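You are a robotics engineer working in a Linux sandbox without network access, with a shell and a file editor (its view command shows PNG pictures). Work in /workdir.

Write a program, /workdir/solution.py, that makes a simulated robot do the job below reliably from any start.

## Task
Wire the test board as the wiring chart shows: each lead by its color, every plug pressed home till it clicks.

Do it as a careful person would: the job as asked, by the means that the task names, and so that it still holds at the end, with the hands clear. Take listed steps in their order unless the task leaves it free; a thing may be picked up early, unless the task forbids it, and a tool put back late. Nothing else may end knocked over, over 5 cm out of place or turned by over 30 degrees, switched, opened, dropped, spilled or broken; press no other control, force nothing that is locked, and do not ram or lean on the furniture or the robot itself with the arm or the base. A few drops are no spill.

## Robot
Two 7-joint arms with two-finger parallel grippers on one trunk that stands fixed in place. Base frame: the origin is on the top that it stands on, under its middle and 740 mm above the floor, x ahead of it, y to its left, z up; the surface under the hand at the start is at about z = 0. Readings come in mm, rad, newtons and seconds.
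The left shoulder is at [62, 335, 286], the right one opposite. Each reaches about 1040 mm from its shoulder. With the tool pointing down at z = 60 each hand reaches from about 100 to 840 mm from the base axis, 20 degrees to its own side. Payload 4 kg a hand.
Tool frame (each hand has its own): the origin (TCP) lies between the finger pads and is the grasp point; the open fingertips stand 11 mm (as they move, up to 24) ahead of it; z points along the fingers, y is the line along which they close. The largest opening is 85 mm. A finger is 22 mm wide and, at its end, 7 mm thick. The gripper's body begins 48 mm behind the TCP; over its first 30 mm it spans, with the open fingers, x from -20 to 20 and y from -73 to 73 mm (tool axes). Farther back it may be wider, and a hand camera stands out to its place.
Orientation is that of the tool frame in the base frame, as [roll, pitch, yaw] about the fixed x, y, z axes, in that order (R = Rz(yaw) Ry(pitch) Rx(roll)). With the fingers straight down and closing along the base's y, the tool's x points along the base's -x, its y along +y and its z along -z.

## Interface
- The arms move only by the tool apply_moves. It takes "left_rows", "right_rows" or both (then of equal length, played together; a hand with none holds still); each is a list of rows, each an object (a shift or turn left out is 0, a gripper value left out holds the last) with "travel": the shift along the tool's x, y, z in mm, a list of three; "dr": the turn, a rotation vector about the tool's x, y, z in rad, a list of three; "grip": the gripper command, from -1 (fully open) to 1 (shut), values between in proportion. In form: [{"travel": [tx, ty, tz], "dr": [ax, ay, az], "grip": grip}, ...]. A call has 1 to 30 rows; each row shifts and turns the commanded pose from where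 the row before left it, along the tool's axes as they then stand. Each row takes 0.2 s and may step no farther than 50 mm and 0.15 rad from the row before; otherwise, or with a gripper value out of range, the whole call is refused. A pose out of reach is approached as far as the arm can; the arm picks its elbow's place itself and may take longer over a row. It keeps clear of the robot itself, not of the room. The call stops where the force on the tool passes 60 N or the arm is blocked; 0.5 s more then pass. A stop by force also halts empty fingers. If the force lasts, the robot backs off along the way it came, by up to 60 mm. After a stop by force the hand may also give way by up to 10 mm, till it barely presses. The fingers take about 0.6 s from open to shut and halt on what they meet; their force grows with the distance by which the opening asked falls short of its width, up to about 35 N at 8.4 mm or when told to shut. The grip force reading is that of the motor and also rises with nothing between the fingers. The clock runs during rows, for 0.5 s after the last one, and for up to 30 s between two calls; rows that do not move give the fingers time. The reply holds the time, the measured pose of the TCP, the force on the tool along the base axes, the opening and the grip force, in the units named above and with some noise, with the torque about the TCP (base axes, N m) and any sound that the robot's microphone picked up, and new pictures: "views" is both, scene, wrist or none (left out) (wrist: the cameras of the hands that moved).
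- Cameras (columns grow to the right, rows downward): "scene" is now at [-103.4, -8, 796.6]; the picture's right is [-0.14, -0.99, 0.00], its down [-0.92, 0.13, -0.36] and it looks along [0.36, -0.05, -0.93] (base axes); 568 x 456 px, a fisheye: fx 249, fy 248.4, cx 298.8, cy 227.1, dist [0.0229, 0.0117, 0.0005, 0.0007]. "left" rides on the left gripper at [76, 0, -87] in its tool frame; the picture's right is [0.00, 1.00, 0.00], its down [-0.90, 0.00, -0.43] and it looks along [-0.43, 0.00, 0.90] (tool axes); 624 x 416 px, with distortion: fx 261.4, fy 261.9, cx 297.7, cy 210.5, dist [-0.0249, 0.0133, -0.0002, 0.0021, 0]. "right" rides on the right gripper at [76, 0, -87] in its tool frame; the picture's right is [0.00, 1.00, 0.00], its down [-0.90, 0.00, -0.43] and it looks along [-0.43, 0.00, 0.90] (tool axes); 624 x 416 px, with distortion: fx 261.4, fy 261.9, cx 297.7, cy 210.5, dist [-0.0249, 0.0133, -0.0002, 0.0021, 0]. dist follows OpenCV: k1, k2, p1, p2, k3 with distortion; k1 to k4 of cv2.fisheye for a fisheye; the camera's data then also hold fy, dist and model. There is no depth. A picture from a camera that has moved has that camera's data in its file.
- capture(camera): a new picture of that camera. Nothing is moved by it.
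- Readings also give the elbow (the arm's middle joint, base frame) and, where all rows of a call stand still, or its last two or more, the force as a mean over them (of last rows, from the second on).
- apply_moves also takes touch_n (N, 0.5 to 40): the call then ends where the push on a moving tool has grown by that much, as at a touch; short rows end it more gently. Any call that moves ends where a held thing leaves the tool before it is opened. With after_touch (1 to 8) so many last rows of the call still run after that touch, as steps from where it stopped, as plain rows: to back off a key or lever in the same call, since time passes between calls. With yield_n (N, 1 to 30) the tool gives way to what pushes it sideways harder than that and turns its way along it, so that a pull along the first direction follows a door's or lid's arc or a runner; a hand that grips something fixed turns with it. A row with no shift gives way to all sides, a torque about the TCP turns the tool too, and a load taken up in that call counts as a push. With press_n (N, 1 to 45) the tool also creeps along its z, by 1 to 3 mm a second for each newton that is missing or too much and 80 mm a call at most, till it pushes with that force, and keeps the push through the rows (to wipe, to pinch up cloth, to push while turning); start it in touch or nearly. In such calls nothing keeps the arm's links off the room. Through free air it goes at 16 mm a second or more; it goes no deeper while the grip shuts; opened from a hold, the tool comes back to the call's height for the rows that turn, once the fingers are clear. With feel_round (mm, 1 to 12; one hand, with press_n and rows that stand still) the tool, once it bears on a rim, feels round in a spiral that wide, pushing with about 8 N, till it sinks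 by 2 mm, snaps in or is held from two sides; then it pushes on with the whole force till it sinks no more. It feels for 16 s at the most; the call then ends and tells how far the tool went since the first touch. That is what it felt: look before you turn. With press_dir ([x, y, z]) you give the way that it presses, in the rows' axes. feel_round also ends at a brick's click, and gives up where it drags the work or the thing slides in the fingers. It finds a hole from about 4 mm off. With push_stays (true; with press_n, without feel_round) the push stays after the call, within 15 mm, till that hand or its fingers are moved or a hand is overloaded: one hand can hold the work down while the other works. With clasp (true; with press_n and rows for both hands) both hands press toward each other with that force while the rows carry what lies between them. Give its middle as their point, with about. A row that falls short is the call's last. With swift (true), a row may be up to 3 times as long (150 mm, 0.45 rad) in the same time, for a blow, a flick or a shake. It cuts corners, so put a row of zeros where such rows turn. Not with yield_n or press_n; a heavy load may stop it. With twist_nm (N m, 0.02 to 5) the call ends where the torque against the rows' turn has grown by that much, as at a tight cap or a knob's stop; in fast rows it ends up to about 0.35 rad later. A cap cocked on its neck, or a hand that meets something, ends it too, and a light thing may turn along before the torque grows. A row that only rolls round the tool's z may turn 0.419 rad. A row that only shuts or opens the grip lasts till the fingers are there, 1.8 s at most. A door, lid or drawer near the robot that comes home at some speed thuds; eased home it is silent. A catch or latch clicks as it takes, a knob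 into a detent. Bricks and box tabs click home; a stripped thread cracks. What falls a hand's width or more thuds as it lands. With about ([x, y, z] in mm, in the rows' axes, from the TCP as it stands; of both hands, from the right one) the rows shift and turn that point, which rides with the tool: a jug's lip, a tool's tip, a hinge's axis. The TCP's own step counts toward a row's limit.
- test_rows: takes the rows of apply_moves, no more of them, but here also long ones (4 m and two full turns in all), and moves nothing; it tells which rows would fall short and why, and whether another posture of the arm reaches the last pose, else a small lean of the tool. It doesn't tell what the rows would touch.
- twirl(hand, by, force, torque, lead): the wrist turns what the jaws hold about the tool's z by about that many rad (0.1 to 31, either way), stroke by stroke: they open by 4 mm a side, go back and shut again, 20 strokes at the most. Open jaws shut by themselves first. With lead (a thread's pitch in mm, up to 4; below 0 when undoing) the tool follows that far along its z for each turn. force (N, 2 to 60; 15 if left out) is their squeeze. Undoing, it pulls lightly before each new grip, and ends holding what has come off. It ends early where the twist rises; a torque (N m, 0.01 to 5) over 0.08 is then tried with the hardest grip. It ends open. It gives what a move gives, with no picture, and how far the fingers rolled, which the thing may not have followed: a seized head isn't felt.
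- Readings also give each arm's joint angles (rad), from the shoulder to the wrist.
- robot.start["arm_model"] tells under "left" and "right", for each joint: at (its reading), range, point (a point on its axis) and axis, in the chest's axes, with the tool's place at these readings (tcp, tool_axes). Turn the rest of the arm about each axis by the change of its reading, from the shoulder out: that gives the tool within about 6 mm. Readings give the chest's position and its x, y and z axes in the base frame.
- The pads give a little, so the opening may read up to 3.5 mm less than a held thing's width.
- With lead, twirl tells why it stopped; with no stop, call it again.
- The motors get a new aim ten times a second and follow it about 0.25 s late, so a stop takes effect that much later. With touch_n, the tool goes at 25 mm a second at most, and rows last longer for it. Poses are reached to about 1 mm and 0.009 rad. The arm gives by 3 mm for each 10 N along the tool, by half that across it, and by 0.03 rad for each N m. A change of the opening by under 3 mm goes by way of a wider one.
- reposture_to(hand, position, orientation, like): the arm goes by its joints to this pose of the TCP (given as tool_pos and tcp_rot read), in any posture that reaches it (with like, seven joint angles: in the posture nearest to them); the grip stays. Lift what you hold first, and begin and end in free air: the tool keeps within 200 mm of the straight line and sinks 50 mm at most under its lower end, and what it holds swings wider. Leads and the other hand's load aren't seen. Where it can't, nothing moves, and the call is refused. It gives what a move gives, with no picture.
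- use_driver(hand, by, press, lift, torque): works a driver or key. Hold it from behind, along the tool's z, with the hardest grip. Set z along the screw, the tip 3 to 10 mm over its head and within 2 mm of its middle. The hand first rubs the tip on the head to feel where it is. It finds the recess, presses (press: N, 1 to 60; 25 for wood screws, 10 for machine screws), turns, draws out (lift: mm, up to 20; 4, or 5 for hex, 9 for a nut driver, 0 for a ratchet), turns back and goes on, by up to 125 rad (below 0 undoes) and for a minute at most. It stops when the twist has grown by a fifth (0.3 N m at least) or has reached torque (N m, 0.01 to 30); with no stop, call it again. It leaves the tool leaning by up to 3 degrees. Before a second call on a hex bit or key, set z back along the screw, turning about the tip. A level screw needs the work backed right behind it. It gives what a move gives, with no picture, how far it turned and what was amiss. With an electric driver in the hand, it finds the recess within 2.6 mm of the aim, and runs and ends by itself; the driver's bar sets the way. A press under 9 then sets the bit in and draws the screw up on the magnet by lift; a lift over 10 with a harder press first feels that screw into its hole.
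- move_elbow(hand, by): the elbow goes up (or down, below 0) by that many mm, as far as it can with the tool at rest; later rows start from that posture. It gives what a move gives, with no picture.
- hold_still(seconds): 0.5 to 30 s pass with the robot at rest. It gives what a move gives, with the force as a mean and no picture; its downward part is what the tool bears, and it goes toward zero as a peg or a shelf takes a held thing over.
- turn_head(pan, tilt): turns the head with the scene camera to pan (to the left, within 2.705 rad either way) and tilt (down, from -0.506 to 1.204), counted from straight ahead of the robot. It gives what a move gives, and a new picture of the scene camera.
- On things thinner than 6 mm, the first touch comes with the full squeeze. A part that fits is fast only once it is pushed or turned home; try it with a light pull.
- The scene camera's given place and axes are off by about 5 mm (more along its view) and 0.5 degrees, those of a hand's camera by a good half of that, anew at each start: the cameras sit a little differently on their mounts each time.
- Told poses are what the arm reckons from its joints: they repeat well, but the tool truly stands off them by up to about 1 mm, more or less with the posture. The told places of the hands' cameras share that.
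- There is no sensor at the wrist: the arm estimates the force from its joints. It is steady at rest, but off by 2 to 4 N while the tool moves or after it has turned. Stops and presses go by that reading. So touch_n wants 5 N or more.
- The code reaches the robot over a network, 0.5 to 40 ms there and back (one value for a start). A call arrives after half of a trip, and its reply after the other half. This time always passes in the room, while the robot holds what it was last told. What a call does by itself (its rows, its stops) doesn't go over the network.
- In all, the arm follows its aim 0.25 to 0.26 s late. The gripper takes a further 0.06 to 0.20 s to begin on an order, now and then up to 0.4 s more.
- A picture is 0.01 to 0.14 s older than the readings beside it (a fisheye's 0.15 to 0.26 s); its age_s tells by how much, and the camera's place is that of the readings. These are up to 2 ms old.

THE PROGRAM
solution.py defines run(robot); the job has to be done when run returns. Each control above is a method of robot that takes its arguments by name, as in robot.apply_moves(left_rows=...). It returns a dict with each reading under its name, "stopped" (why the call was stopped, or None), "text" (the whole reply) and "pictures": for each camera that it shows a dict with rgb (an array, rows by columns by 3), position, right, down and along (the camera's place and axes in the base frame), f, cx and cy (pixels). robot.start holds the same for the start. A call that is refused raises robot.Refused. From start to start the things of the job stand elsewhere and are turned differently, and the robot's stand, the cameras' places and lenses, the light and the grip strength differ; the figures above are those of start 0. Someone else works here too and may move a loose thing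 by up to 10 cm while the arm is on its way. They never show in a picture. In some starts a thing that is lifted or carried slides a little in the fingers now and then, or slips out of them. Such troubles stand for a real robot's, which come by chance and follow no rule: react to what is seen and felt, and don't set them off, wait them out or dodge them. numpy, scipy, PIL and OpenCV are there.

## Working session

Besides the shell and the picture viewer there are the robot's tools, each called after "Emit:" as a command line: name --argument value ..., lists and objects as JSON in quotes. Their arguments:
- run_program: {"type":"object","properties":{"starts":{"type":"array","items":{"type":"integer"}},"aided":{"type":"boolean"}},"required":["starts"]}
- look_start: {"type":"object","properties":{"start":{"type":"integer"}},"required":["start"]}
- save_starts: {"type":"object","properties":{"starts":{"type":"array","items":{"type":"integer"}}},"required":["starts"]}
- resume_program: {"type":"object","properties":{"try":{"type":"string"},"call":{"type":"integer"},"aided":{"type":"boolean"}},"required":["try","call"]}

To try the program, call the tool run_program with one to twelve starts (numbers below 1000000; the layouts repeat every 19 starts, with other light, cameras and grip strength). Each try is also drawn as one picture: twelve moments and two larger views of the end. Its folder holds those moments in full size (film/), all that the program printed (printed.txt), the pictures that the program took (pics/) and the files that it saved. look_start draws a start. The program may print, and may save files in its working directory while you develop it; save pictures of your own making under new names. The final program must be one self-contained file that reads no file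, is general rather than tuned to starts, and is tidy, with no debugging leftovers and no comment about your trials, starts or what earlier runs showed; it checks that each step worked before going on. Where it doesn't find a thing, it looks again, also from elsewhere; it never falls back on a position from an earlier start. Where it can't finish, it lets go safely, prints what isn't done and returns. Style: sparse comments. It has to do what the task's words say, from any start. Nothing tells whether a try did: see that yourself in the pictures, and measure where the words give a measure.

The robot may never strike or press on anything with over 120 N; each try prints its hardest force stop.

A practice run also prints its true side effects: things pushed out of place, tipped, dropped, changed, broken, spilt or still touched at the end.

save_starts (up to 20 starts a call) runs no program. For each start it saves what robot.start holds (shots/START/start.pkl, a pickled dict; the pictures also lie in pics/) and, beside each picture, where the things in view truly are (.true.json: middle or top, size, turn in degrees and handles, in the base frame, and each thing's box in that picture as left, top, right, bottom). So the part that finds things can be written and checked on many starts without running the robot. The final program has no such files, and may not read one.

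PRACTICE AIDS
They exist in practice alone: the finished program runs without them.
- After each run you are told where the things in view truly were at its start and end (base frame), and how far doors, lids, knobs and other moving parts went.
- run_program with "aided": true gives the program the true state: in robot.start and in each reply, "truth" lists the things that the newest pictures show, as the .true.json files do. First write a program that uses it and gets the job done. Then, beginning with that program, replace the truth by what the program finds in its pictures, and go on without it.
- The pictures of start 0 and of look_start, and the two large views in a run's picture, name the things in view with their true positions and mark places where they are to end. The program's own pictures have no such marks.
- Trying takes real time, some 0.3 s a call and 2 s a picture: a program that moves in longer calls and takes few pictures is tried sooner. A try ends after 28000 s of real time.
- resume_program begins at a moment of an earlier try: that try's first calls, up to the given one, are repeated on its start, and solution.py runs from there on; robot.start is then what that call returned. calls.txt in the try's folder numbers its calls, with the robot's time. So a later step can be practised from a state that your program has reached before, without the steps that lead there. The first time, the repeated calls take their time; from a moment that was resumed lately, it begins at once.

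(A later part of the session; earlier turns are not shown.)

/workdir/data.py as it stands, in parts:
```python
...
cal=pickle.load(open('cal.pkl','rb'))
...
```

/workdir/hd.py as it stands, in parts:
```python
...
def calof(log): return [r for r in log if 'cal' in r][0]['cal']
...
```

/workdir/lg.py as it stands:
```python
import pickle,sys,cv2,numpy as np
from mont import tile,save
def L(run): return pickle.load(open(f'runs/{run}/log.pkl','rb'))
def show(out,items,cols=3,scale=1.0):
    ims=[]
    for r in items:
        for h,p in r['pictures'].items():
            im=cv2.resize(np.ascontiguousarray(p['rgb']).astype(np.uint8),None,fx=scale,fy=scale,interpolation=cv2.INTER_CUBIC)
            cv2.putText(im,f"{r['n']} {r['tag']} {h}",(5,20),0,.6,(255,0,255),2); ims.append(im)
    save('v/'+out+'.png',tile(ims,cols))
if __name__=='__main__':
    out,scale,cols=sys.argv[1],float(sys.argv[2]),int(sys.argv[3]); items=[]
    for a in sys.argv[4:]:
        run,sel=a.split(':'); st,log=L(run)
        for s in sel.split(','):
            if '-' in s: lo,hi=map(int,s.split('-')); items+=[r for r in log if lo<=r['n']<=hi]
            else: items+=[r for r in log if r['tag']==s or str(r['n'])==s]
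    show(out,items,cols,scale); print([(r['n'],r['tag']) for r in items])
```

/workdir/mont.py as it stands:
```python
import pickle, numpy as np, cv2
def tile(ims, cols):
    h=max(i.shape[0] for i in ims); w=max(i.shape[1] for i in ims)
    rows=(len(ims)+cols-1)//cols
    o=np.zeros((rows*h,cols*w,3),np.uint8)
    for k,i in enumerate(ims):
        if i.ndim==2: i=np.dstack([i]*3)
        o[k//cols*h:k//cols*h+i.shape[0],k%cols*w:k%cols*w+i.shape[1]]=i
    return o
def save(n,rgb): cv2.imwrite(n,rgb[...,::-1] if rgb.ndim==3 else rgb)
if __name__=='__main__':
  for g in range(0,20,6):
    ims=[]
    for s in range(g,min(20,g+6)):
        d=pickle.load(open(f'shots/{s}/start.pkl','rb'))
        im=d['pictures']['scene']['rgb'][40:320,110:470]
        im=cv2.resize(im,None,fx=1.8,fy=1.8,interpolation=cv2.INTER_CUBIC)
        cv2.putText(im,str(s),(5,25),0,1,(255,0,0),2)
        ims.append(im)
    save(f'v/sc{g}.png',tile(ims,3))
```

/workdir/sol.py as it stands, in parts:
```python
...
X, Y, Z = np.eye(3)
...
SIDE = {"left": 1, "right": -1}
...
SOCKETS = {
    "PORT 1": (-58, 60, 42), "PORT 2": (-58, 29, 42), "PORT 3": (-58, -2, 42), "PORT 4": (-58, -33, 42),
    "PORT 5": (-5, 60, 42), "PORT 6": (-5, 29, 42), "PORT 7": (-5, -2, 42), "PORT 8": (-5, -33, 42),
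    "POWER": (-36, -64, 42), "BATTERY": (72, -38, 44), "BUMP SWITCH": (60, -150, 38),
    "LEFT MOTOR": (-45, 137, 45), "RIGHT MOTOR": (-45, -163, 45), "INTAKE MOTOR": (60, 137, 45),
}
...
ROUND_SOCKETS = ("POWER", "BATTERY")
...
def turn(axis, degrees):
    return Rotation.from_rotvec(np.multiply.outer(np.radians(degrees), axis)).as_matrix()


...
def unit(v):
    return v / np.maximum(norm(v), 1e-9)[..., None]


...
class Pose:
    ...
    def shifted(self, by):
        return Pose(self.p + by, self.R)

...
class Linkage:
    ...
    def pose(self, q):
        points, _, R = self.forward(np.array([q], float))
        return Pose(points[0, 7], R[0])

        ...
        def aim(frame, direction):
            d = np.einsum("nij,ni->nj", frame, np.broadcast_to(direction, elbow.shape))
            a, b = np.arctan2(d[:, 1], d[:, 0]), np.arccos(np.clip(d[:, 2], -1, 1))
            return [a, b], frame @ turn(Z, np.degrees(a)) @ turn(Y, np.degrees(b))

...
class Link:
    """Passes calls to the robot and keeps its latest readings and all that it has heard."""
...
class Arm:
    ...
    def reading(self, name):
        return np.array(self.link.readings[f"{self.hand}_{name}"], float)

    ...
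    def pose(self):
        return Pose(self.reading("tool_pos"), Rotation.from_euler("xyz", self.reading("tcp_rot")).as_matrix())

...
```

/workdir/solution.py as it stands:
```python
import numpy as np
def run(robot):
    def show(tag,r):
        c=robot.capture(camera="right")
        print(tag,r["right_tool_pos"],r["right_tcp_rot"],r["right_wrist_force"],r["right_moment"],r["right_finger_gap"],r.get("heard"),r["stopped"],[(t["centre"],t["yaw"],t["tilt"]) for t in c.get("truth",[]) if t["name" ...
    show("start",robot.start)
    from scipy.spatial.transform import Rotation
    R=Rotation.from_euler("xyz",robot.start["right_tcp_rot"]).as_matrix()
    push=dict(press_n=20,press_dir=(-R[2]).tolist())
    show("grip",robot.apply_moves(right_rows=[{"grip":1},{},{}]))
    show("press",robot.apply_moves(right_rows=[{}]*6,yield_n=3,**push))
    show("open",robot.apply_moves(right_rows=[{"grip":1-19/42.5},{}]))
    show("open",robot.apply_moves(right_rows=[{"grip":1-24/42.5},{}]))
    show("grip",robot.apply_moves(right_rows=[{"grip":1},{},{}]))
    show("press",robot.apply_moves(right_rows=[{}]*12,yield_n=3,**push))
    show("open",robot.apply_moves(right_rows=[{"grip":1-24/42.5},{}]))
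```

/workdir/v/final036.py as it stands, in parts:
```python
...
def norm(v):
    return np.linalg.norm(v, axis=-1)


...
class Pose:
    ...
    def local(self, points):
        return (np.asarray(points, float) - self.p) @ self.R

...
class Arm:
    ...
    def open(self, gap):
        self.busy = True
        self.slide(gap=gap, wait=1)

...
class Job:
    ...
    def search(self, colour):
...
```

Emit:
resume_program --try "036_start406" --call 150 --aided true

```text
start 406: the program ran to its end; ended at 346 s after 15 calls; force stops 0; side effects: wire red lead is still touched; picture: runs/038_start406/film.png
truly, at the start (base frame, mm): red lead middle [268.0, -340.0, 3.0]; yellow lead middle [234.0, 198.0, 3.0]; yellow plug middle [142.0, 229.0, 7.0], turned -126.0 degrees; yellow plug middle [117.0, 195.0, 7.0], turned -126.0 degrees; green lead middle [366.0, -311.0, 3.0]; green plug middle [268.0, -248.0, 7.0], turned -114.0 degrees; green plug middle [255.0, -288.0, 7.0], turned -112.0 degrees; blue lead middle [391.0, 325.0, 3.0]; blue plug middle [285.0, 370.0, 7.0], turned -103.0 degrees; blue plug middle [276.0, 329.0, 7.0], turned -103.0 degrees; white lead middle [410.0, -393.0, 3.0]; white plug middle [296.0, -411.0, 7.0], turned -70.0 degrees; white plug middle [310.0, -451.0, 7.0], turned -70.0 degrees; wiring chart middle [615.0, -119.0, 133.0], turned -93.0 degrees
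truly, at the end (base frame, mm): red lead middle [410.0, -67.0, 67.0]; red plug middle [433.0, -59.0, 59.0], turned 148.0 degrees; yellow lead middle [234.0, 198.0, 3.0]; yellow plug middle [142.0, 229.0, 7.0], turned -126.0 degrees; yellow plug middle [117.0, 195.0, 7.0], turned -126.0 degrees; green lead middle [366.0, -311.0, 3.0]; green plug middle [268.0, -248.0, 7.0], turned -114.0 degrees; green plug middle [255.0, -288.0, 7.0], turned -112.0 degrees; blue lead middle [391.0, 325.0, 3.0]; blue plug middle [285.0, 370.0, 7.0], turned -103.0 degrees; blue plug middle [276.0, 329.0, 7.0], turned -103.0 degrees; white lead middle [410.0, -394.0, 3.0]; white plug middle [296.0, -412.0, 7.0], turned -71.0 degrees; white plug middle [310.0, -451.0, 7.0], turned -70.0 degrees; wiring chart middle [615.0, -119.0, 133.0], turned -93.0 degrees; green gear middle [240.0, 550.0, 6.0], turned 46.0 degrees
start [438.1, -61.5, 73.5] [3.133, -0.035, -0.583] [1.0, -1.0, -0.2] [0.24, 0.1, -0.19] 18.8 None None [([432.0, -58.0, 60.0], 147.0, 1)]
grip [438.0, -61.5, 73.7] [3.133, -0.035, -0.583] [0.8, -1.5, 0.2] [0.14, 0.06, -0.26] 13.9 None None [([432.0, -58.0, 60.0], 147.0, 1)]
press [438.3, -61.4, 72.5] [3.126, -0.019, -0.58] [-1.5, -1.2, 19.6] [-0.03, 0.33, -0.17] 13.9 None None [([433.0, -58.0, 59.0], 147.0, 2)]
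open [438.3, -61.6, 72.1] [3.126, -0.017, -0.579] [0.5, -0.6, -0.2] [-0.04, 0.09, -0.06] 18.8 None None [([433.0, -59.0, 59.0], 147.0, 3)]
open [438.3, -61.6, 72.1] [3.126, -0.017, -0.579] [0.3, -0.5, -0.2] [-0.13, 0.14, -0.1] 23.6 None None [([433.0, -59.0, 59.0], 147.0, 3)]
grip [438.3, -61.6, 72.2] [3.126, -0.017, -0.579] [0.3, -0.4, -0.2] [-0.25, 0.04, -0.26] 13.9 None None [([433.0, -58.0, 59.0], 147.0, 3)]
press [439.4, -62.1, 71.5] [3.133, 0.009, -0.558] [-0.4, -2.6, 20.3] [0.15, 0.19, -0.37] 13.9 None None [([433.0, -59.0, 59.0], 148.0, 4)]
open [439.1, -62.3, 71.6] [3.133, 0.007, -0.558] [-0.5, -2.6, 0.6] [0.16, 0.22, -0.37] 23.6 None None [([433.0, -59.0, 59.0], 148.0, 4)]
```

```bash
cd /workdir && ls runs/038_start406/pics runs/038_start406/film; python3 - <<'E'
import cv2,numpy as np,glob
from mont import tile,save
R='runs/036_start406/pics/'
ims=[]
for f in ['156_right','167_right','169_right','172_right']:
    im=cv2.imread(R+f+'.png')[...,::-1][130:370,170:430]
    im=cv2.resize(im,None,fx=1.9,fy=1.9,interpolation=cv2.INTER_CUBIC); cv2.putText(im,f,(5,20),0,.7,(255,0,255),2); ims.append(im)
for f in sorted(glob.glob('runs/038_start406/pics/*right.png'))[-3::2]:
    im=cv2.imread(f)[...,::-1][130:370,170:430]
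    im=cv2.resize(im,None,fx=1.9,fy=1.9,interpolation=cv2.INTER_CUBIC); cv2.putText(im,f[-14:],(5,20),0,.7,(255,0,255),2); ims.append(im)
save('v/a.png',tile(ims,3))
E
```

```text
runs/038_start406/film:
00_333s.png
01_333s.png
02_333s.png
03_333s.png
04_333s.png
05_333s.png
06_346s.png
07_346s.png
08_346s.png
09_346s.png
10_346s.png
11_346s.png

runs/038_start406/pics:
184_right.json
184_right.png
186_right.json
186_right.png
188_right.json
188_right.png
190_right.json
190_right.png
192_right.json
192_right.png
194_right.json
194_right.png
196_right.json
196_right.png
198_right.json
198_right.png
```

View /workdir/v/a.png

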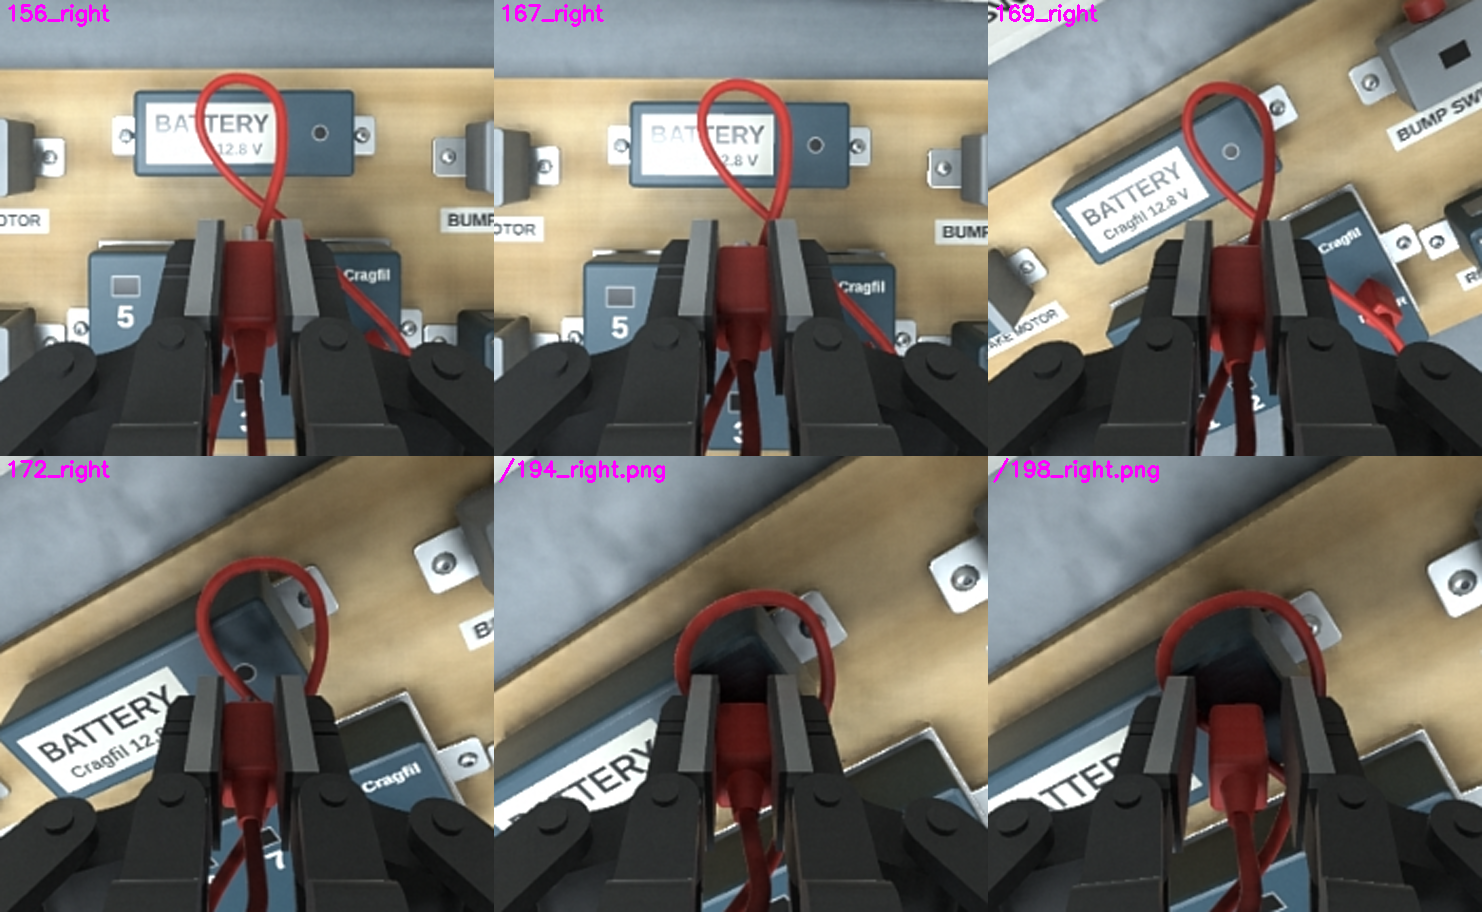

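```bash
cd /workdir && cp v/final036.py solution.py; cat t32.py; python3 t32.py 035; python3 t32.py 029; sed -n '/^def standing_plug/,/^def \|^class /p' src/d_plug.py
```

```text
from hd import *
import glob
for run in sorted(glob.glob('runs/'+sys.argv[1]+'*')):
    run=run[5:]; st,log=L(run); cal=calof(log); B=Pose(*cal['left'][:2]); H={}
    for r in log:
        for t in r.get('truth',[]):
            if t['name'].endswith(' plug') and abs(t['tilt'])<25:
                for name,at in SOCKETS.items():
                    d=B.local(t['centre'])-at
                    if norm(d[:2])<6 and d[2]<22:
                        h=H.setdefault(name,[]); v=(int(t['centre'][2]-at[2]-12),int(t['tilt']))
                        if not h or h[-1][1][0]!=v[0]: h.append((r['n'],v))
    print(run[9:],' | '.join(n[:2]+n[-1]+' '+' '.join(f'{v[0]}/{v[1]}' +(f'@{k}' if i else '') for i,(k,v) in enumerate(h)) for n,h in H.items() if n in ROUND_SOCKETS or max(v[0] for _,v in h)>-1))
305 POR 0/1 | BAY 0/1 | LER -1/3 0/2@526
307 PO2 -1/0 0/4@462 | POR 0/2 | BAY 0/0
308 POR 1/2 | BAY 0/1
309 POR 0/0 | BAY 0/1
310 POR 0/0 | BAY 0/0
311 POR 1/2 | BAY 1/2 | PO2 1/3
312 POR 0/1 | BAY 1/2
313 POR 0/1 | BAY 0/1
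327 POR 0/0 | BAY 0/1
329 POR 0/1 | BAY 0/1
330 POR 1/2 | BAY 3/2
332 POR 0/1 | BAY 0/0 | RIR -1/1 0/4@623
104 POR 0/1 | BAY 0/1
27 POR 0/1 1/2@353 | BAY 0/2
41 POR 0/1 | BAY 0/0
42 LER 0/5 | POR 0/0 | BAY 1/3
69 POR 0/2 | BAY 2/4
77 POR 1/2 | BAY 2/3
79 POR 1/2 | BAY 1/3
82 POR 1/3 | BAY 0/1
85 POR 1/3 | BAY 1/1
91 POR 0/1 | BAY 0/1
94 POR 0/1 | BAY 1/2
98 POR 1/2 | BAY 0/0
def standing_plug(views, colour, board, name):
    """How clearly a plug of this colour stands in a socket, and how far it stands above its home."""
    mattes = [matte(view, colour, view.scale(board(SOCKETS[name]))) for view in views]
    yaws = (0, 30, 60, 90, 120, 150) if name in ROUND_SOCKETS else (0,)
    x, y, proud, yaw = np.array(list(product((-1.5, 0, 1.5), (-1.5, 0, 1.5), range(-2, 11), yaws))).T
    places, turns = board(SOCKETS[name] + np.c_[x, y, BODY[0] + proud]), board.R @ turn(Z, yaw) @ turn(Y, 90)
    score, seen = np.sum([plug_scores(v, m, colour, places, turns, 1.8) for v, m in zip(views, mattes)], 0)
    score = score / np.maximum(seen, 1)
    return score.max(), proud[score > score.max() - 0.03].mean()


class End:
```

```bash
cd /workdir && python3 - <<'E'
import glob,re
from collections import Counter
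C=Counter()
for f in sorted(glob.glob('runs/035_*/printed.txt')+glob.glob('runs/029_*/printed.txt')):
    P=[]
    for l in open(f):
        if '  push' in l: P.append(l.strip())
        if 'SEATED' in l:
            C[len(P)]+=1
            if len(P)>3:
                print(f.split('/')[1],l.strip())
                for p in P: print('    ',re.sub(r'\s+',' ',p)[:110])
            P=[]
print(C)
E
```

```text
029_start104 [1028 #536] SEATED ('PORT 3', 'green')
     [1014 #527] push [-0.6 0.2 4.3] [1.7 0.5 0.4] None the force on the tool changed
     [1016 #528] push [-0.8 -0.1 0.1] [-0.7 3.9 15.6] None
     [1017 #529] push [-0.8 -0. -0.3] [1.3 0.2 0.8] snap it sank and bears again, or i
     [1018 #530] push [-0.8 -0. -1.6] [-1.4 4.5 17.8] None
029_start69 [310 #142] SEATED ('BATTERY', 'red')
     [273 #130] push [-1.4 0.4 4. ] [0.1 1.1 0.8] None the force on the tool changed
     [275 #131] push [-1.3 0.3 2.2] [-4.5 -3.3 19.4] None
     [292 #132] push [-1.3 0.2 2.2] [-2.1 -8.2 11.2] None
     [293 #133] push [-0.7 0.2 0.3] [ -4.5 -10.9 20.5] None
     [296 #134] push [-2.1 0.3 1.2] [-4. -7. 18.9] None
     [300 #135] push [-1. 0.3 0.1] [ -5. -11.7 23. ] snap
     [301 #136] push [-1. 0.3 0. ] [ -4.9 -11. 22. ] None
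029_start77 [345 #157] SEATED ('BATTERY', 'red')
     [292 #135] push [-0. 0.1 5.3] [1.5 1. 1.7] None the force on the tool changed
     [293 #136] push [-4.1 0.8 0.3] [-0.6 2.8 14.6] None
     [310 #137] push [-4. 1.2 -0.9] [1. 2.1 7.2] None
     [312 #138] push [-3.5 1.1 -2.1] [-2.2 -1.1 19.7] None
     [314 #139] push [-4.4 1.3 -1.4] [-1.6 3. 20.1] None
     [318 #140] push [-3.1 0.9 -1.8] [-2.8 -3.7 22.4] None
     [333 #149] push [-2.3 0.8 3.1] [ 0.3 1.7 -1.1] None the force on the tool changed
     [334 #150] push [-2.7 1. -1.3] [-1.4 0.6 19.9] snap
     [336 #151] push [-2.7 1.1 -1.3] [-1.2 1.1 20. ] None
029_start94 [547 #275] SEATED ('BUMP SWITCH', 'white')
     [507 #257] push [-0.3 -0.1 11.4] [-0.3 -0.3 1.6] None the force on the tool changed
     [520 #258] push [-0.7 -9.4 11.4] [-4.7 0.6 7.6] None
     [535 #267] push [-0.1 0.5 5.5] [-0.2 0.6 0.1] None the force on the tool changed
     [536 #268] push [ 0.1 0.6 -0. ] [-5.2 -2.5 20.1] snap
     [538 #269] push [ 0.1 0.6 -0. ] [-5.1 -2.4 20.3] None
035_start305 [361 #169] SEATED ('BATTERY', 'red')
     [282 #131] push [-1.9 0. 3.1] [ 0.1 3.2 -0.4] None the force on the tool changed
     [284 #132] push [-2. -0.2 2.1] [-3.2 1.1 19.6] None
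     [292 #133] push [-1.6 0.3 2. ] [ 0. -0.6 1.4] None it sank and bears again, or i
     [294 #134] push [-1.7 0.2 0.4] [-4.4 -3.6 19.2] None
     [297 #135] push [-2.2 0.1 1. ] [-3.7 0.9 19.2] None
     [301 #136] push [-1.4 0.1 -0.3] [-5.3 -6.5 20. ] None
     [306 #137] push [-2.4 0. 2. ] [-4. -0.3 23.1] None
     [308 #138] push [-1.7 0.1 0.7] [-5.2 -3.6 17.8] None
     [345 #159] push [0.3 0.2 3.8] [0.7 1. 0.8] None the force on the tool changed
     [346 #160] push [ 0.2 0.5 -1.2] [-1.7 -1.8 20. ] snap
     [352 #163] push [ 0.3 0.5 -1.2] [-2.2 -1.9 19.7] None
035_start307 [401 #193] SEATED ('BUMP SWITCH', 'white')
     [371 #180] push [ 0.1 -0.1 10.6] [0. 1.2 0.5] None the force on the tool changed
     [377 #181] push [ 4.1 -0.5 3.8] [0.2 0. 0.9] None it sank and bears again, or i
     [379 #182] push [ 4.2 -0.5 1.7] [-4.1 -1.4 17.8] None
     [382 #183] push [ 1.9 -0.5 0.1] [-7.4 -2.8 21.9] None
     [387 #184] push [ 3.2 -0.6 -1.8] [-5.4 -1.7 20.4] snap
     [392 #187] push [ 3.2 -0.8 -1.9] [-3.6 0.1 18.4] None
035_start311 [1036 #526] SEATED ('PORT 3', 'green')
     [1005 #515] push [-0.6 -0.8 5.1] [ 0.3 0.6 -2.1] None the force on the tool changed
     [1007 #516] push [-0.2 -0.9 2.2] [-0.5 -3. 20. ] None
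     [1023 #517] push [ 1.1 -0.7 0.8] [-0.2 -0.7 1.5] snap it sank and bears again, or i
     [1027 #520] push [ 1.2 -0.8 0. ] [-2.6 -2.5 18.8] None
035_start330 [338 #157] SEATED ('BATTERY', 'red')
     [304 #145] push [-1.3 1.2 4. ] [ 0.5 2.7 -2. ] None the force on the tool changed
     [306 #146] push [-1.2 1.4 1. ] [-2.9 -1.3 20.4] None
     [322 #147] push [-1. 1.8 1.1] [ -5.9 -14.7 11.1] None
     [324 #148] push [-0.7 1.7 0.2] [ -7.6 -15.1 21.3] snap
     [329 #151] push [-0.7 1.4 0.1] [-3.6 0.2 18.3] None
035_start330 [859 #430] SEATED ('PORT 2', 'yellow')
     [820 #418] push [ 0.7 -0.7 2.9] [-0.3 -0.4 -1.1] None the force on the tool changed
     [822 #419] push [ 0.4 -0.7 1.2] [-1.9 3.2 19.5] None
     [838 #420] push [ 0.2 -0.5 0.2] [ 1. 3.1 10.2] None
     [840 #421] push [ 0.6 -0.6 -1.7] [ 1.4 6.3 20.9] snap
     [845 #424] push [ 0.7 -0.7 -2.3] [-1.6 0.8 19.9] None
035_start330 [1103 #557] SEATED ('PORT 3', 'green')
     [1079 #546] push [-0.4 0.5 10.5] [ 1.5 -0.6 0.7] None the force on the tool changed
     [1086 #547] push [-3.8 -1.3 0.2] [ 0.8 -0.6 1.1] None it sank and bears again, or i
     [1088 #548] push [-3.1 -1.4 -1.5] [-3. -2.3 18.9] snap
     [1093 #551] push [-2.8 -2. -1.3] [-1.4 -2.9 18.7] None
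Counter({3: 234, 4: 3, 5: 3, 7: 1, 9: 1, 11: 1, 6: 1})
```

```bash
cd /workdir && cat hd.py; cat > t33.py <<'E'
from hd import *
from mont import tile,save
ims=[]
for run,n in [('029_start69',130),('029_start77',135),('029_start77',149),('035_start305',131),('035_start330',145),('035_start330',418),('035_start311',515),('029_start104',527)]:
    st,log=L(run)
    rs=[r for r in log if r['n']<n][-2:]
    for r in rs:
        im=list(r['pictures'].values())[0]['rgb'][110:370,170:430]
        im=cv2.resize(im,None,fx=1.4,fy=1.4,interpolation=cv2.INTER_CUBIC); cv2.putText(im,f"{run[9:]} #{r['n']}",(5,20),0,.7,(255,0,255),2); ims.append(im)
save('v/a.png',tile(ims,4))
E
python3 t33.py
```

```text
from lg import *
from data import mkview,toolpose,hand
from sol import *
np.set_printoptions(precision=1,suppress=True,linewidth=200)
def calof(log): return [r for r in log if 'cal' in r][0]['cal']
def tplug(r,c,near):
    c=[t for t in r.get('truth',[]) if t['name']==c+' plug']
    return min(c,key=lambda t:norm(np.array(t['centre'])-near)) if c else None
def helds(runs):
    for run in runs:
        st,log=L(run); cal=calof(log)
        for r in log:
            if r['tag']=='held':
                h=hand(r); T=toolpose(r,h); t=tplug(r,r['hold'][0],T.p)
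                if t is None or norm(T.local(t['centre']))>45: continue
                lean=np.degrees(np.arctan2(T.R[2,0],-T.R[2,2]))
                yield run,r,mkview(r,cal[h][2]),T,T.local(t['centre']),t['tilt'],lean
import os
def setup(run):
    st,log=L(run); e=[r for r in log if 'cal' in r][0]; cal=e['cal']
    if run.startswith('012'):
        f=f'v/cal_{run}.pkl'
        if not os.path.exists(f):
            for h in SIDE:
                rs=[r for r in log if hand(r)==h][4:8]
                b,m,_=calibrate([mkview(r) for r in rs],[toolpose(r,h) for r in rs],rs[0][h+'_finger_gap'],Pose(*cal[h][:2]).shifted((0,0,-cal[h][0][2]))); cal[h]=(b.p,b.R,m)
            pickle.dump(cal,open(f,'wb'))
        e['cal']=cal=pickle.load(open(f,'rb'))
    class Rb: start=st
    job=Job(Rb); room=job.room
    for a in job.arms: a.board=Pose(*cal[a.hand][:2]); a.mount=cal[a.hand][2]
    room.board=job.left.board.toward(job.right.board,.5); room.chart=Pose(*e['chart']); room.wall=room.chart.p[0]+CHART_FOOT; room.tall,room.low=e['tall'],e['low']
    job.wiring=dict(red=('BATTERY','POWER'),yellow=('LEFT MOTOR','PORT 2'),green=('RIGHT MOTOR','PORT 3'),blue=('INTAKE MOTOR','PORT 5'),white=('BUMP SWITCH','PORT 8'))
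    def V(r,wb=True): return mkview(r,cal[hand(r)][2],gains=getattr(job,hand(r)).gains if wb else np.ones(3))
    return job,log,V
def at(job,log,n):
    r=[r for r in log if r['n']<=n][-1]; job.link.readings.update(r)
    s=[x for x in log if x['n']<=n and 'seated' in x]; job.room.seated=dict(s[-1]['seated'])
    for a in job.arms: a.aim=a.pose
    return r
```

View /workdir/v/a.png

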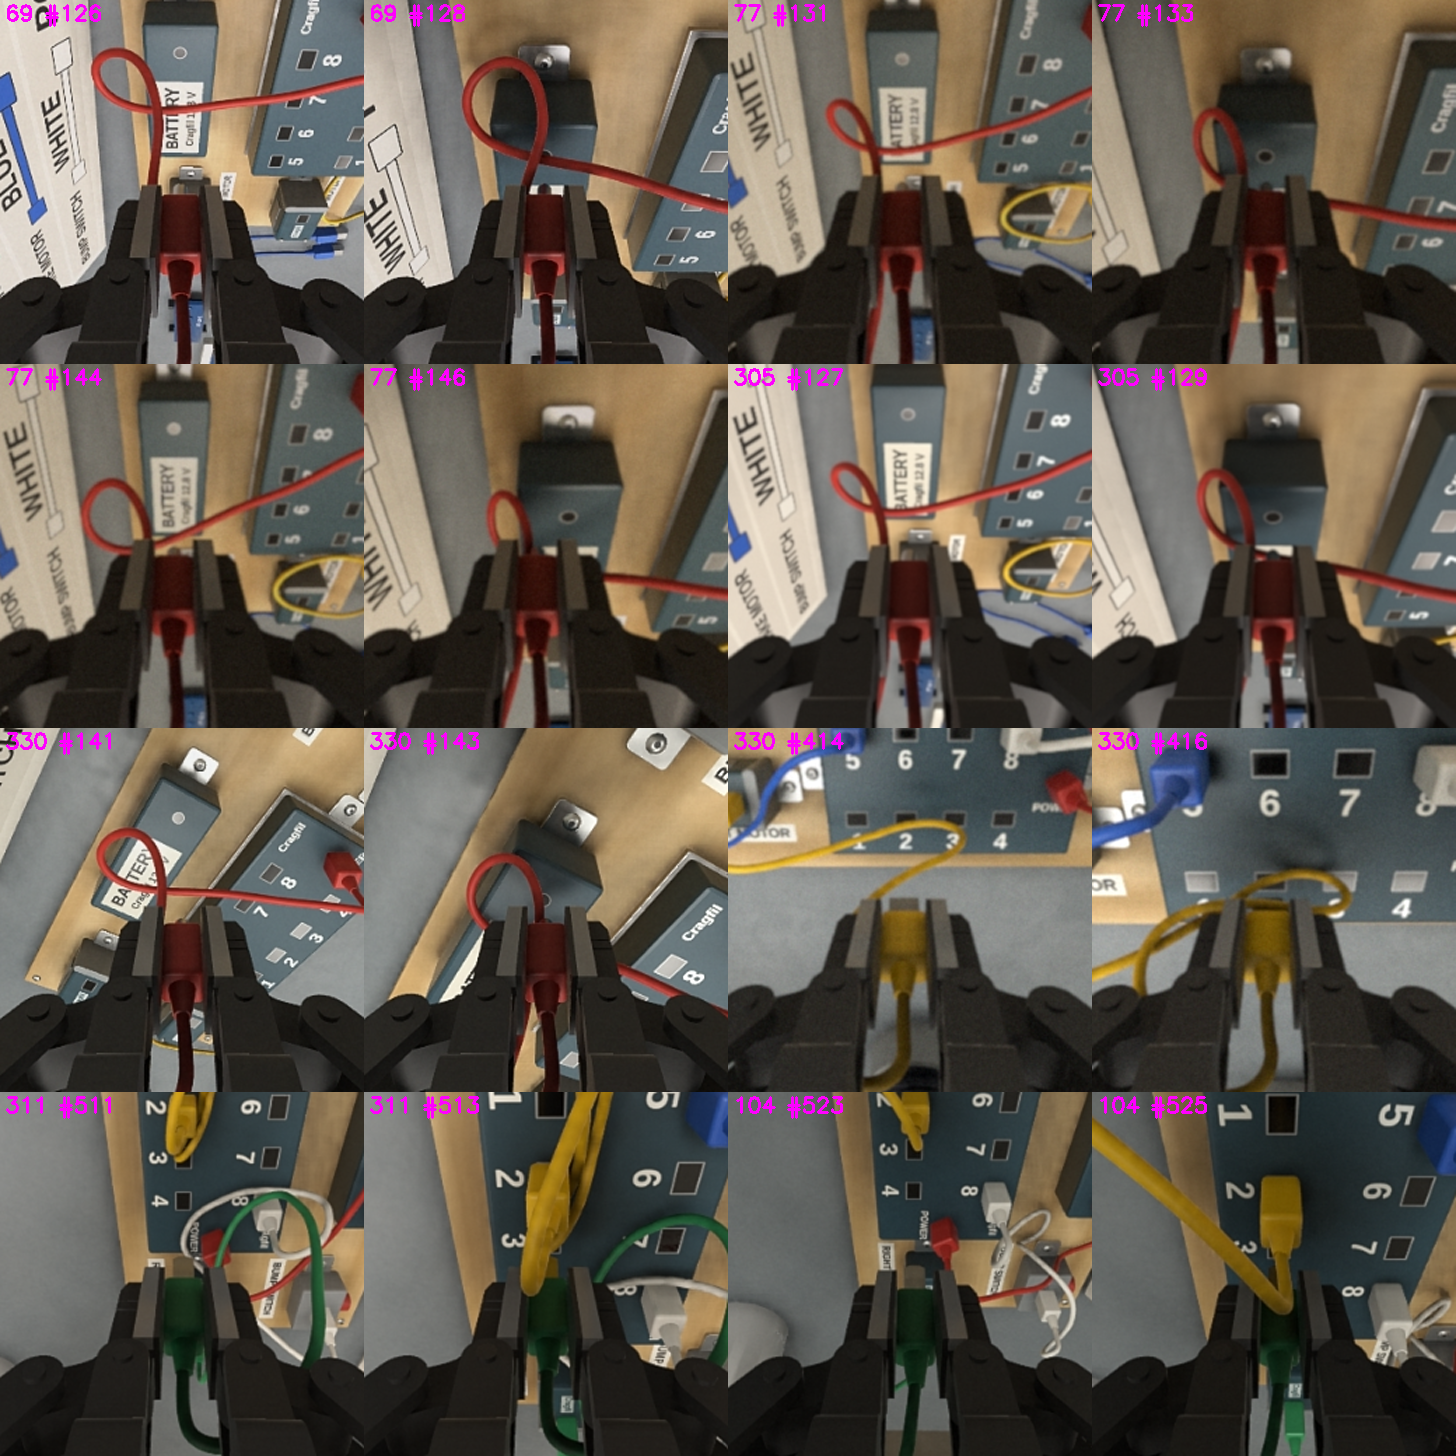

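```bash
cd /workdir && cat > t34.py <<'E'
from hd import *
import glob,re
from collections import defaultdict
D=defaultdict(list)
for run in sorted(sum((glob.glob('runs/'+a+'_*') for a in sys.argv[1:]),[])):
    run=run[5:]; st,log=L(run); cal=calof(log); B=Pose(*cal['left'][:2]); H={}
    for r in log:
        for t in r.get('truth',[]):
            if t['name'].endswith(' plug') and abs(t['tilt'])<25:
                for name,at in SOCKETS.items():
                    d=B.local(t['centre'])-at
                    if norm(d[:2])<6 and d[2]<22: H[name]=int(t['centre'][2]-at[2]-12)+(name not in ROUND_SOCKETS)
    E={};P={};p=[]
    for l in open(f'runs/{run}/printed.txt'):
        if m:=re.search(r'review ([A-Z0-9 ]+) (-?[\d.]+) (-?[\d.]+)$',l): E[m[1]]=float(m[3])
        if '  push' in l: p.append(float(re.search(r'push \[(.*?)\]',l)[1].split()[2]))
        if m:=re.search(r"SEATED \('(.*?)'",l): P[m[1]]=p;p=[]
    for n in H:
        if n in E: D[n in ROUND_SOCKETS,H[n]].append((E[n],P[n][0],P[n][-1],P[n][0]-P[n][-1]))
for k in sorted(D):
    a=np.array(D[k]); print(k,len(a),'mean',a.mean(0),'sd',a.std(0),'max',a.max(0),'min',a.min(0))
E
python3 t34.py 029 035; sed -n '/^def plug_scores/,/^def /p' src/d_plug.py; sed -n '/^def matte/,/^def /p' src/d_plug.py
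```

```text
(False, 0) 187 mean [ 0.3  5.2 -0.9  6.1] sd [1.5 2.8 1.  2.6] max [ 8.5 15.2  2.2 15.9] min [-2.   1.7 -4.4  3.4]
(False, 1) 4 mean [ 0.1  8.9 -0.3  9.1] sd [0.9 5.3 1.3 4.2] max [ 1.5 14.2  1.3 13.8] min [-0.8  2.6 -2.2  4.8]
(False, 2) 1 mean [ 4.5 13.9 -1.7 15.6] sd [0. 0. 0. 0.] max [ 4.5 13.9 -1.7 15.6] min [ 4.5 13.9 -1.7 15.6]
(True, 0) 30 mean [ 0.6  4.4 -0.8  5.2] sd [1.8 1.4 0.8 0.9] max [5.8 8.9 1.3 8.5] min [-1.5  2.8 -2.2  4. ]
(True, 1) 15 mean [ 0.6  4.2 -1.4  5.5] sd [1.7 2.  0.7 1.8] max [5.8 7.9 0.1 9.2] min [-1.   2.2 -2.4  3.7]
(True, 2) 2 mean [ 1.5  4.7 -0.7  5.3] sd [0.3 0.6 0.7 1.3] max [1.9 5.3 0.  6.6] min [ 1.2  4.  -1.3  4. ]
(True, 3) 1 mean [3.  4.  0.1 3.9] sd [0. 0. 0. 0.] max [3.  4.  0.1 3.9] min [3.  4.  0.1 3.9]
def plug_scores(view, image, colour, places, turns, margin):
    """How well plugs at these poses match a matte, and how much of each is in view."""
    points, _, outward, weights = plug_contour(view.pose.p, places, turns, colour)
    inner, outer = (view.project(places[:, None] + (points + d * outward) @ turns.transpose(0, 2, 1)) for d in (-margin, margin))
    seen = weights * (np.minimum(sample(view.open, inner), sample(view.open, outer)) > 0.99)
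    contrast = np.minimum(sample(image, inner) - sample(image, outer), 0.8) / 0.8
    solid = np.minimum(sample(image, view.project(places)) / 0.5, 1)
    return solid * (seen * contrast).sum(1) / weights.sum(1), seen.sum(1) / weights.sum(1)


def fit_plug(views, mattes, colour, pose, prior, spans=(4, 3, 2, 1.5)):
def matte(view, colour, scale):
    """About 1 where a lead of that colour shows and 0 elsewhere; scale is in pixels for each mm."""
    if colour != "white":
        return np.float32(np.clip(hue_match(view.rgb, colour) - 0.15, 0, 1.1) / 0.85)
    blue = view.rgb[..., 2]
    usual = np.median(blue[view.open > 0])
    speckle = 255 * (np.indices(blue.shape).sum(0) % 2)
    ground = cv2.medianBlur(np.uint8(np.where((view.open > 0) & (blue > 0.55 * usual), blue, speckle)), 2 * int(45 * min(scale, 2)) + 1)
    ground = np.clip(ground, 0.7 * usual, 1.6 * usual) + 20
    light = (np.log((blue + 20) / ground) - 0.04) / np.clip(np.log(260 / ground), 0.15, 0.38)
    vivid = np.ptp(view.rgb, axis=2) / (view.rgb.max(2) + 20)
    return np.float32(np.clip(light, 0, 1.3)) * ramp(vivid, 0.33, 0.22)


def plug_edges():
```

```bash
cd /workdir && cat > probe_head.py <<'E'

np.set_printoptions(precision=1,suppress=True,linewidth=200)
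class P:
    slide=Arm.slide; pose=Arm.pose; gap=Arm.gap; reading=Arm.reading; command=Arm.command
    def __init__(s,robot):
        s.link=Link(robot); s.hold=None; s.robot=robot
        s.hand=min(SIDE,key=lambda h:robot.start[h+'_tool_pos'][2]); s.aim=s.pose
    def plug(s):
        c=s.robot.capture(camera=s.hand)
        t=min([t for t in c['truth'] if t['name'].endswith('plug')],key=lambda t:norm(s.pose.p-t['centre']))
        return np.array(t['centre']),t['tilt']
    def say(s,tag,r=None): print(tag,s.pose.p,s.reading('wrist_force'),r and r.get('heard'),*s.plug())
    def steps(s,forces):
        for f in forces:
            r=s.slide(wait=4,press_n=f,press_dir=(-Z@s.aim.R).tolist()); s.say(f' {f}N',r)
            if r.get('heard'): return True
E
cat sol.py probe_head.py > solution.py; cat >> solution.py <<'E'
def run(robot):
    a=P(robot); a.say('start'); at=a.aim; c,_=a.plug()
    a.steps((10,13,16))
    top=at.shifted((67.5-c[2])*Z)
    a.slide(top,step=4); a.say('up')
    a.slide(*[top.shifted(9*turn(Z,k)[:,0]) for k in range(0,361,45)],top,step=3); a.say('swept')
    a.say('touch',a.slide(at.shifted(-8*Z),step=2.5,touch_n=7))
    if a.steps((10,13,16)): return
    for yaw in (45,90,-45):
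        a.slide(a.aim.shifted(60*Z),step=8)
        T=Pose(c,turn(Z,yaw))@Pose(-c)@top
        a.slide(T.shifted(50*Z)); a.slide(T.shifted(5*Z),step=10); a.say(f'yaw {yaw}')
        a.say('touch',a.slide(T.shifted(-14*Z),step=2.5,touch_n=7))
        if a.steps((10,13,16)): return
E
grep -c "def debug" sol.py
```

```text
0
```

Emit:
resume_program --try "036_start406" --call 144 --aided true

```text
start 406: the program ran to its end; ended at 364 s after 56 calls; force stops 0; side effects: wire red lead b is still touched; wire red lead is still touched; picture: runs/039_start406/film.png
truly, at the start (base frame, mm): red lead middle [268.0, -340.0, 3.0]; yellow lead middle [234.0, 198.0, 3.0]; yellow plug middle [142.0, 229.0, 7.0], turned -126.0 degrees; yellow plug middle [117.0, 195.0, 7.0], turned -126.0 degrees; green lead middle [366.0, -311.0, 3.0]; green plug middle [268.0, -248.0, 7.0], turned -114.0 degrees; green plug middle [255.0, -288.0, 7.0], turned -112.0 degrees; blue lead middle [391.0, 325.0, 3.0]; blue plug middle [285.0, 370.0, 7.0], turned -103.0 degrees; blue plug middle [276.0, 329.0, 7.0], turned -103.0 degrees; white lead middle [410.0, -393.0, 3.0]; white plug middle [296.0, -411.0, 7.0], turned -70.0 degrees; white plug middle [310.0, -451.0, 7.0], turned -70.0 degrees; wiring chart middle [615.0, -119.0, 133.0], turned -93.0 degrees
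truly, at the end (base frame, mm): red lead middle [411.0, -70.0, 67.0]; red plug middle [324.0, -84.0, 54.0], turned -150.0 degrees; red plug middle [432.0, -58.0, 60.0], turned 106.0 degrees; yellow lead middle [234.0, 198.0, 3.0]; yellow plug middle [142.0, 229.0, 7.0], turned -126.0 degrees; yellow plug middle [117.0, 195.0, 7.0], turned -126.0 degrees; green lead middle [366.0, -311.0, 3.0]; green plug middle [268.0, -248.0, 7.0], turned -114.0 degrees; green plug middle [255.0, -288.0, 7.0], turned -112.0 degrees; blue lead middle [391.0, 325.0, 3.0]; blue plug middle [285.0, 370.0, 7.0], turned -103.0 degrees; blue plug middle [276.0, 329.0, 7.0], turned -103.0 degrees; white lead middle [410.0, -394.0, 3.0]; white plug middle [296.0, -412.0, 7.0], turned -71.0 degrees; white plug middle [310.0, -451.0, 7.0], turned -70.0 degrees; wiring chart middle [615.0, -119.0, 133.0], turned -93.0 degrees
start [440.  -62.1  77.1] [-0.8  0.7 -2.5] None [432. -58.  62.] 0
 10N [440.3 -62.2  75. ] [-4.2 -0.3  9.4] None [432. -58.  61.] 0
 13N [440.2 -62.4  73.8] [-5.3 -0.8 12.2] None [432. -58.  59.] 0
 16N [440.2 -62.4  73.4] [-6.  -1.6 16. ] None [432. -58.  59.] 0
up [439.9 -62.3  73.9] [-2.6  1.9 -0.2] None [432. -58.  59.] 1
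swept [439.8 -62.3  74.7] [-2.2  1.2 -0.4] None [432. -58.  60.] 1
touch [439.8 -62.5  74.6] [-0.7  2.6  0. ] None [432. -58.  60.] 1
 10N [440.  -62.3  74.3] [-4.3  0.7 10.4] None [432. -58.  60.] 0
 13N [440.  -62.2  73.8] [-4.5  0.2 12.6] None [432. -58.  59.] 0
 16N [440.1 -62.2  73.5] [-5.6 -0.2 16.1] None [432. -58.  59.] 0
yaw 45 [440.5 -54.6  80.2] [0.9 2.  1.1] None [432. -58.  66.] 1
touch [440.3 -54.9  76. ] [ 0.8  3.  -1.2] None [432. -58.  61.] 1
 10N [440.6 -55.   75.3] [-1.6  2.2 10.5] None [432. -58.  61.] 1
 13N [440.5 -55.   74. ] [-2.   1.7 12.1] None [432. -58.  60.] 1
 16N [440.5 -54.9  73.3] [-3.3  1.3 17.3] None [432. -58.  59.] 1
yaw 90 [435.7 -51.9  80. ] [0.  1.8 1.8] None [432. -61.  65.] 0
touch [436.1 -49.2  75.9] [-1.2  3.3  1.2] None [432. -58.  61.] 0
 10N [436.1 -49.1  75.5] [-2.9  2.9 10. ] None [432. -58.  61.] 0
 13N [436.2 -49.2  74.8] [-3.5  2.3 12.5] None [432. -58.  60.] 0
 16N [436.2 -49.1  73.3] [-4.6  2.2 15.6] None [432. -58.  59.] 0
yaw -45 [434.2 -69.7  80.3] [ 0.1 -2.4  1.4] None [432. -61.  66.] 0
touch [434.2 -67.3  78.1] [-0.4  3.1 -0.1] None [432. -58.  64.] 1
 10N [434.1 -67.2  75.9] [-3.   1.1 10.2] None [432. -58.  61.] 1
 13N [434.4 -67.3  74.5] [-4.   1.5 13.7] None [432. -58.  60.] 1
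 16N [434.2 -67.5  74.2] [-4.4  1.2 16.2] None [432. -58.  60.] 1
```

```bash
cd /workdir && cat >> probe_head.py <<'E'
    def up(s,by=22):
        s.slide(s.aim.shifted(by*Z),step=8,wait=1); s.aim=s.pose
E
cat sol.py probe_head.py > solution.py; cat >> solution.py <<'E'
def run(robot):
    a=P(robot); a.say('start'); at=a.aim; c,_=a.plug()
    top=at.shifted((67-c[2])*Z)
    a.up(10); a.slide(top,step=4); a.say('up')
    a.slide(*[top.shifted(9*turn(Z,k)[:,0]) for k in range(0,361,45)],top,step=3); a.say('swept')
    a.slide(at.shifted(-8*Z),step=2.5,touch_n=7)
    if a.steps((14,)): return
    for yaw in (60,-60,-120):
        a.up(70)
        T=Pose(c,turn(Z,yaw))@Pose(-c)@top
        a.slide(T.shifted(60*Z)); a.slide(T.shifted(14*Z),step=10); a.say(f'yaw {yaw}')
        a.slide(T.shifted(-14*Z),step=2.5,touch_n=7)
        if a.steps((14,)): return
E
cat > pp.py <<'E'
import cv2,numpy as np,glob,sys
from mont import tile,save
ims=[]
for f in sorted(glob.glob(f'runs/{sys.argv[1]}_*/pics/*t.png')):
    im=cv2.imread(f)[...,::-1][100:380,150:450]
    im=cv2.resize(im,None,fx=1.2,fy=1.2,interpolation=cv2.INTER_CUBIC); cv2.putText(im,f.split('/')[-1],(5,20),0,.6,(255,0,255),2); ims.append(im)
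save('v/a.png',tile(ims,4))
E
```

```text
(no output)
```

Emit:
resume_program --try "036_start406" --call 144 --aided true

```text
start 406: the program ran to its end; ended at 330 s after 17 calls; force stops 0; side effects: wire red lead b is still touched; wire red lead is still touched; picture: runs/040_start406/film.png
truly, at the start (base frame, mm): red lead middle [268.0, -340.0, 3.0]; yellow lead middle [234.0, 198.0, 3.0]; yellow plug middle [142.0, 229.0, 7.0], turned -126.0 degrees; yellow plug middle [117.0, 195.0, 7.0], turned -126.0 degrees; green lead middle [366.0, -311.0, 3.0]; green plug middle [268.0, -248.0, 7.0], turned -114.0 degrees; green plug middle [255.0, -288.0, 7.0], turned -112.0 degrees; blue lead middle [391.0, 325.0, 3.0]; blue plug middle [285.0, 370.0, 7.0], turned -103.0 degrees; blue plug middle [276.0, 329.0, 7.0], turned -103.0 degrees; white lead middle [410.0, -393.0, 3.0]; white plug middle [296.0, -411.0, 7.0], turned -70.0 degrees; white plug middle [310.0, -451.0, 7.0], turned -70.0 degrees; wiring chart middle [615.0, -119.0, 133.0], turned -93.0 degrees
truly, at the end (base frame, mm): red lead middle [410.0, -67.0, 66.0]; red plug middle [432.0, -58.0, 57.0], turned -150.0 degrees; yellow lead middle [234.0, 198.0, 3.0]; yellow plug middle [142.0, 229.0, 7.0], turned -126.0 degrees; yellow plug middle [117.0, 195.0, 7.0], turned -126.0 degrees; green lead middle [366.0, -311.0, 3.0]; green plug middle [268.0, -248.0, 7.0], turned -114.0 degrees; green plug middle [255.0, -288.0, 7.0], turned -112.0 degrees; blue lead middle [391.0, 325.0, 3.0]; blue plug middle [285.0, 370.0, 7.0], turned -103.0 degrees; blue plug middle [276.0, 329.0, 7.0], turned -103.0 degrees; white lead middle [410.0, -394.0, 3.0]; white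 plug middle [296.0, -412.0, 7.0], turned -71.0 degrees; white plug middle [310.0, -451.0, 7.0], turned -70.0 degrees; wiring chart middle [615.0, -119.0, 133.0], turned -93.0 degrees; green gear middle [240.0, 550.0, 6.0], turned 46.0 degrees
start [440.  -62.1  77.1] [-0.8  0.7 -2.5] None [432. -58.  62.] 0
up [440.3 -62.1  81.8] [-0.3 -2.  -2.1] None [432. -58.  67.] 0
swept [440.2 -62.   81.6] [ 0.8 -1.1 -1.6] None [432. -58.  67.] 0
 14N [440.  -62.3  74. ] [-3.5 -2.6 14.5] None [432. -58.  59.] 0
yaw 60 [439.3 -52.4  95.4] [-1.2  0.   0.2] None [432. -58.  81.] 1
 14N [439.5 -52.7  71.7] [-0.9 -0.6 13.9] snap [432. -58.  57.] 1
```

```bash
cd /workdir && cat sol.py probe_head.py > solution.py; cat >> solution.py <<'E'
def run(robot):
    a=P(robot); a.say('start'); at=a.aim; c,_=a.plug()
    red=a.robot.start['clock']<400
    top=at.shifted((67-c[2])*Z)
    a.steps((14,))
    f=unit(at.R[:,0]*(1,1,0))
    for yaw,d in [(0,None),(0,0),(0,180),(0,90),(0,-90)]+[(60,None),(-60,None)]*red:
        if not red and d==0: continue
        a.up(70)
        T=Pose(c,turn(Z,yaw))@Pose(-c)@top
        s=0*Z if d is None else 45*turn(Z,d)@f
        a.slide(T.shifted(70*Z+s)); a.slide(T.shifted(10*Z+s),step=10); a.slide(T.shifted(10*Z),step=6)
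        a.slide(T.shifted(-14*Z),step=2.5,touch_n=7)
        print(yaw,d,end=''); a.steps((14,))
E
python3 - <<'E'
for run in ('036_start409',):
    L=[l.split() for l in open(f'/workdir/runs/{run}/calls.txt')]
    t0=0;line=''
    for n,t,_,c in L[:200]:
        t=float(t);d=t-t0;t0=t
        if c=='apply_moves':
            if not line: line=f'#{n} {t:.0f}s:'
            line+=f' {d:.1f}'
        else:
            if line.count(' ')>4: print(line)
            line=''
E
grep -B5 "SEATED ('PORT 2'" runs/035_start311/printed.txt | cut -c1-130
```

```text
#62 165s: 1.4 1.1 1.4 1.6 0.7 2.2 1.3 3.1 0.8
#73 183s: 1.0 1.5 1.1 2.1 1.8 1.3 2.3 0.7
#82 198s: 0.7 1.3 0.7 0.9 2.3 1.5 1.5 1.6 1.7 1.7 1.2 0.9 1.5 2.5 1.4
#102 238s: 1.4 1.1 1.4 1.6 0.7 2.1 1.3 3.5 0.7
#113 260s: 1.1 1.5 1.1 2.2 1.3 2.5 0.7
#122 275s: 1.1 1.6 1.1 2.1 1.7 1.3 2.8 0.7
#132 292s: 0.8 1.7 0.7 0.8 2.0 1.5 1.8 1.3 1.7 1.7 1.2 0.9 1.5 2.6 1.3
#157 339s: 1.1 1.1 1.4 1.6 0.7 2.0 1.3 3.1 0.8
#167 360s: 0.9 1.5 1.2 2.1 1.1 0.9 1.4 2.1 0.7
#177 374s: 0.8 1.2 0.8 0.8 2.4 1.5 1.6 1.3 1.7 1.9 1.2 0.9 1.5 2.4 1.3
[754 #388]  held gap 16.1 [-5.4  0.  22.4] 2.5 tilt 0 true [-6.6 -0.1 23.1] 1 90.0
[756 #390]  held gap 16.1 [-3.8  0.  22.4] 7.5 tilt 5 true [-6.1 -0.4 24. ] 1 90.0
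[759 #392]   push [ 0.   0.9 13.9] [-1.2  0.9  1.7] None  the force on the tool changed
[768 #393]   push [ 2.3  0.4 -0.2] [-0.2  1.   1.2] snap  it sank and bears again, or i
[772 #396]   push [ 2.9 -0.1 -1.7] [-0.4  1.7 18.1] None 
[786 #402] SEATED ('PORT 2', 'yellow')
```

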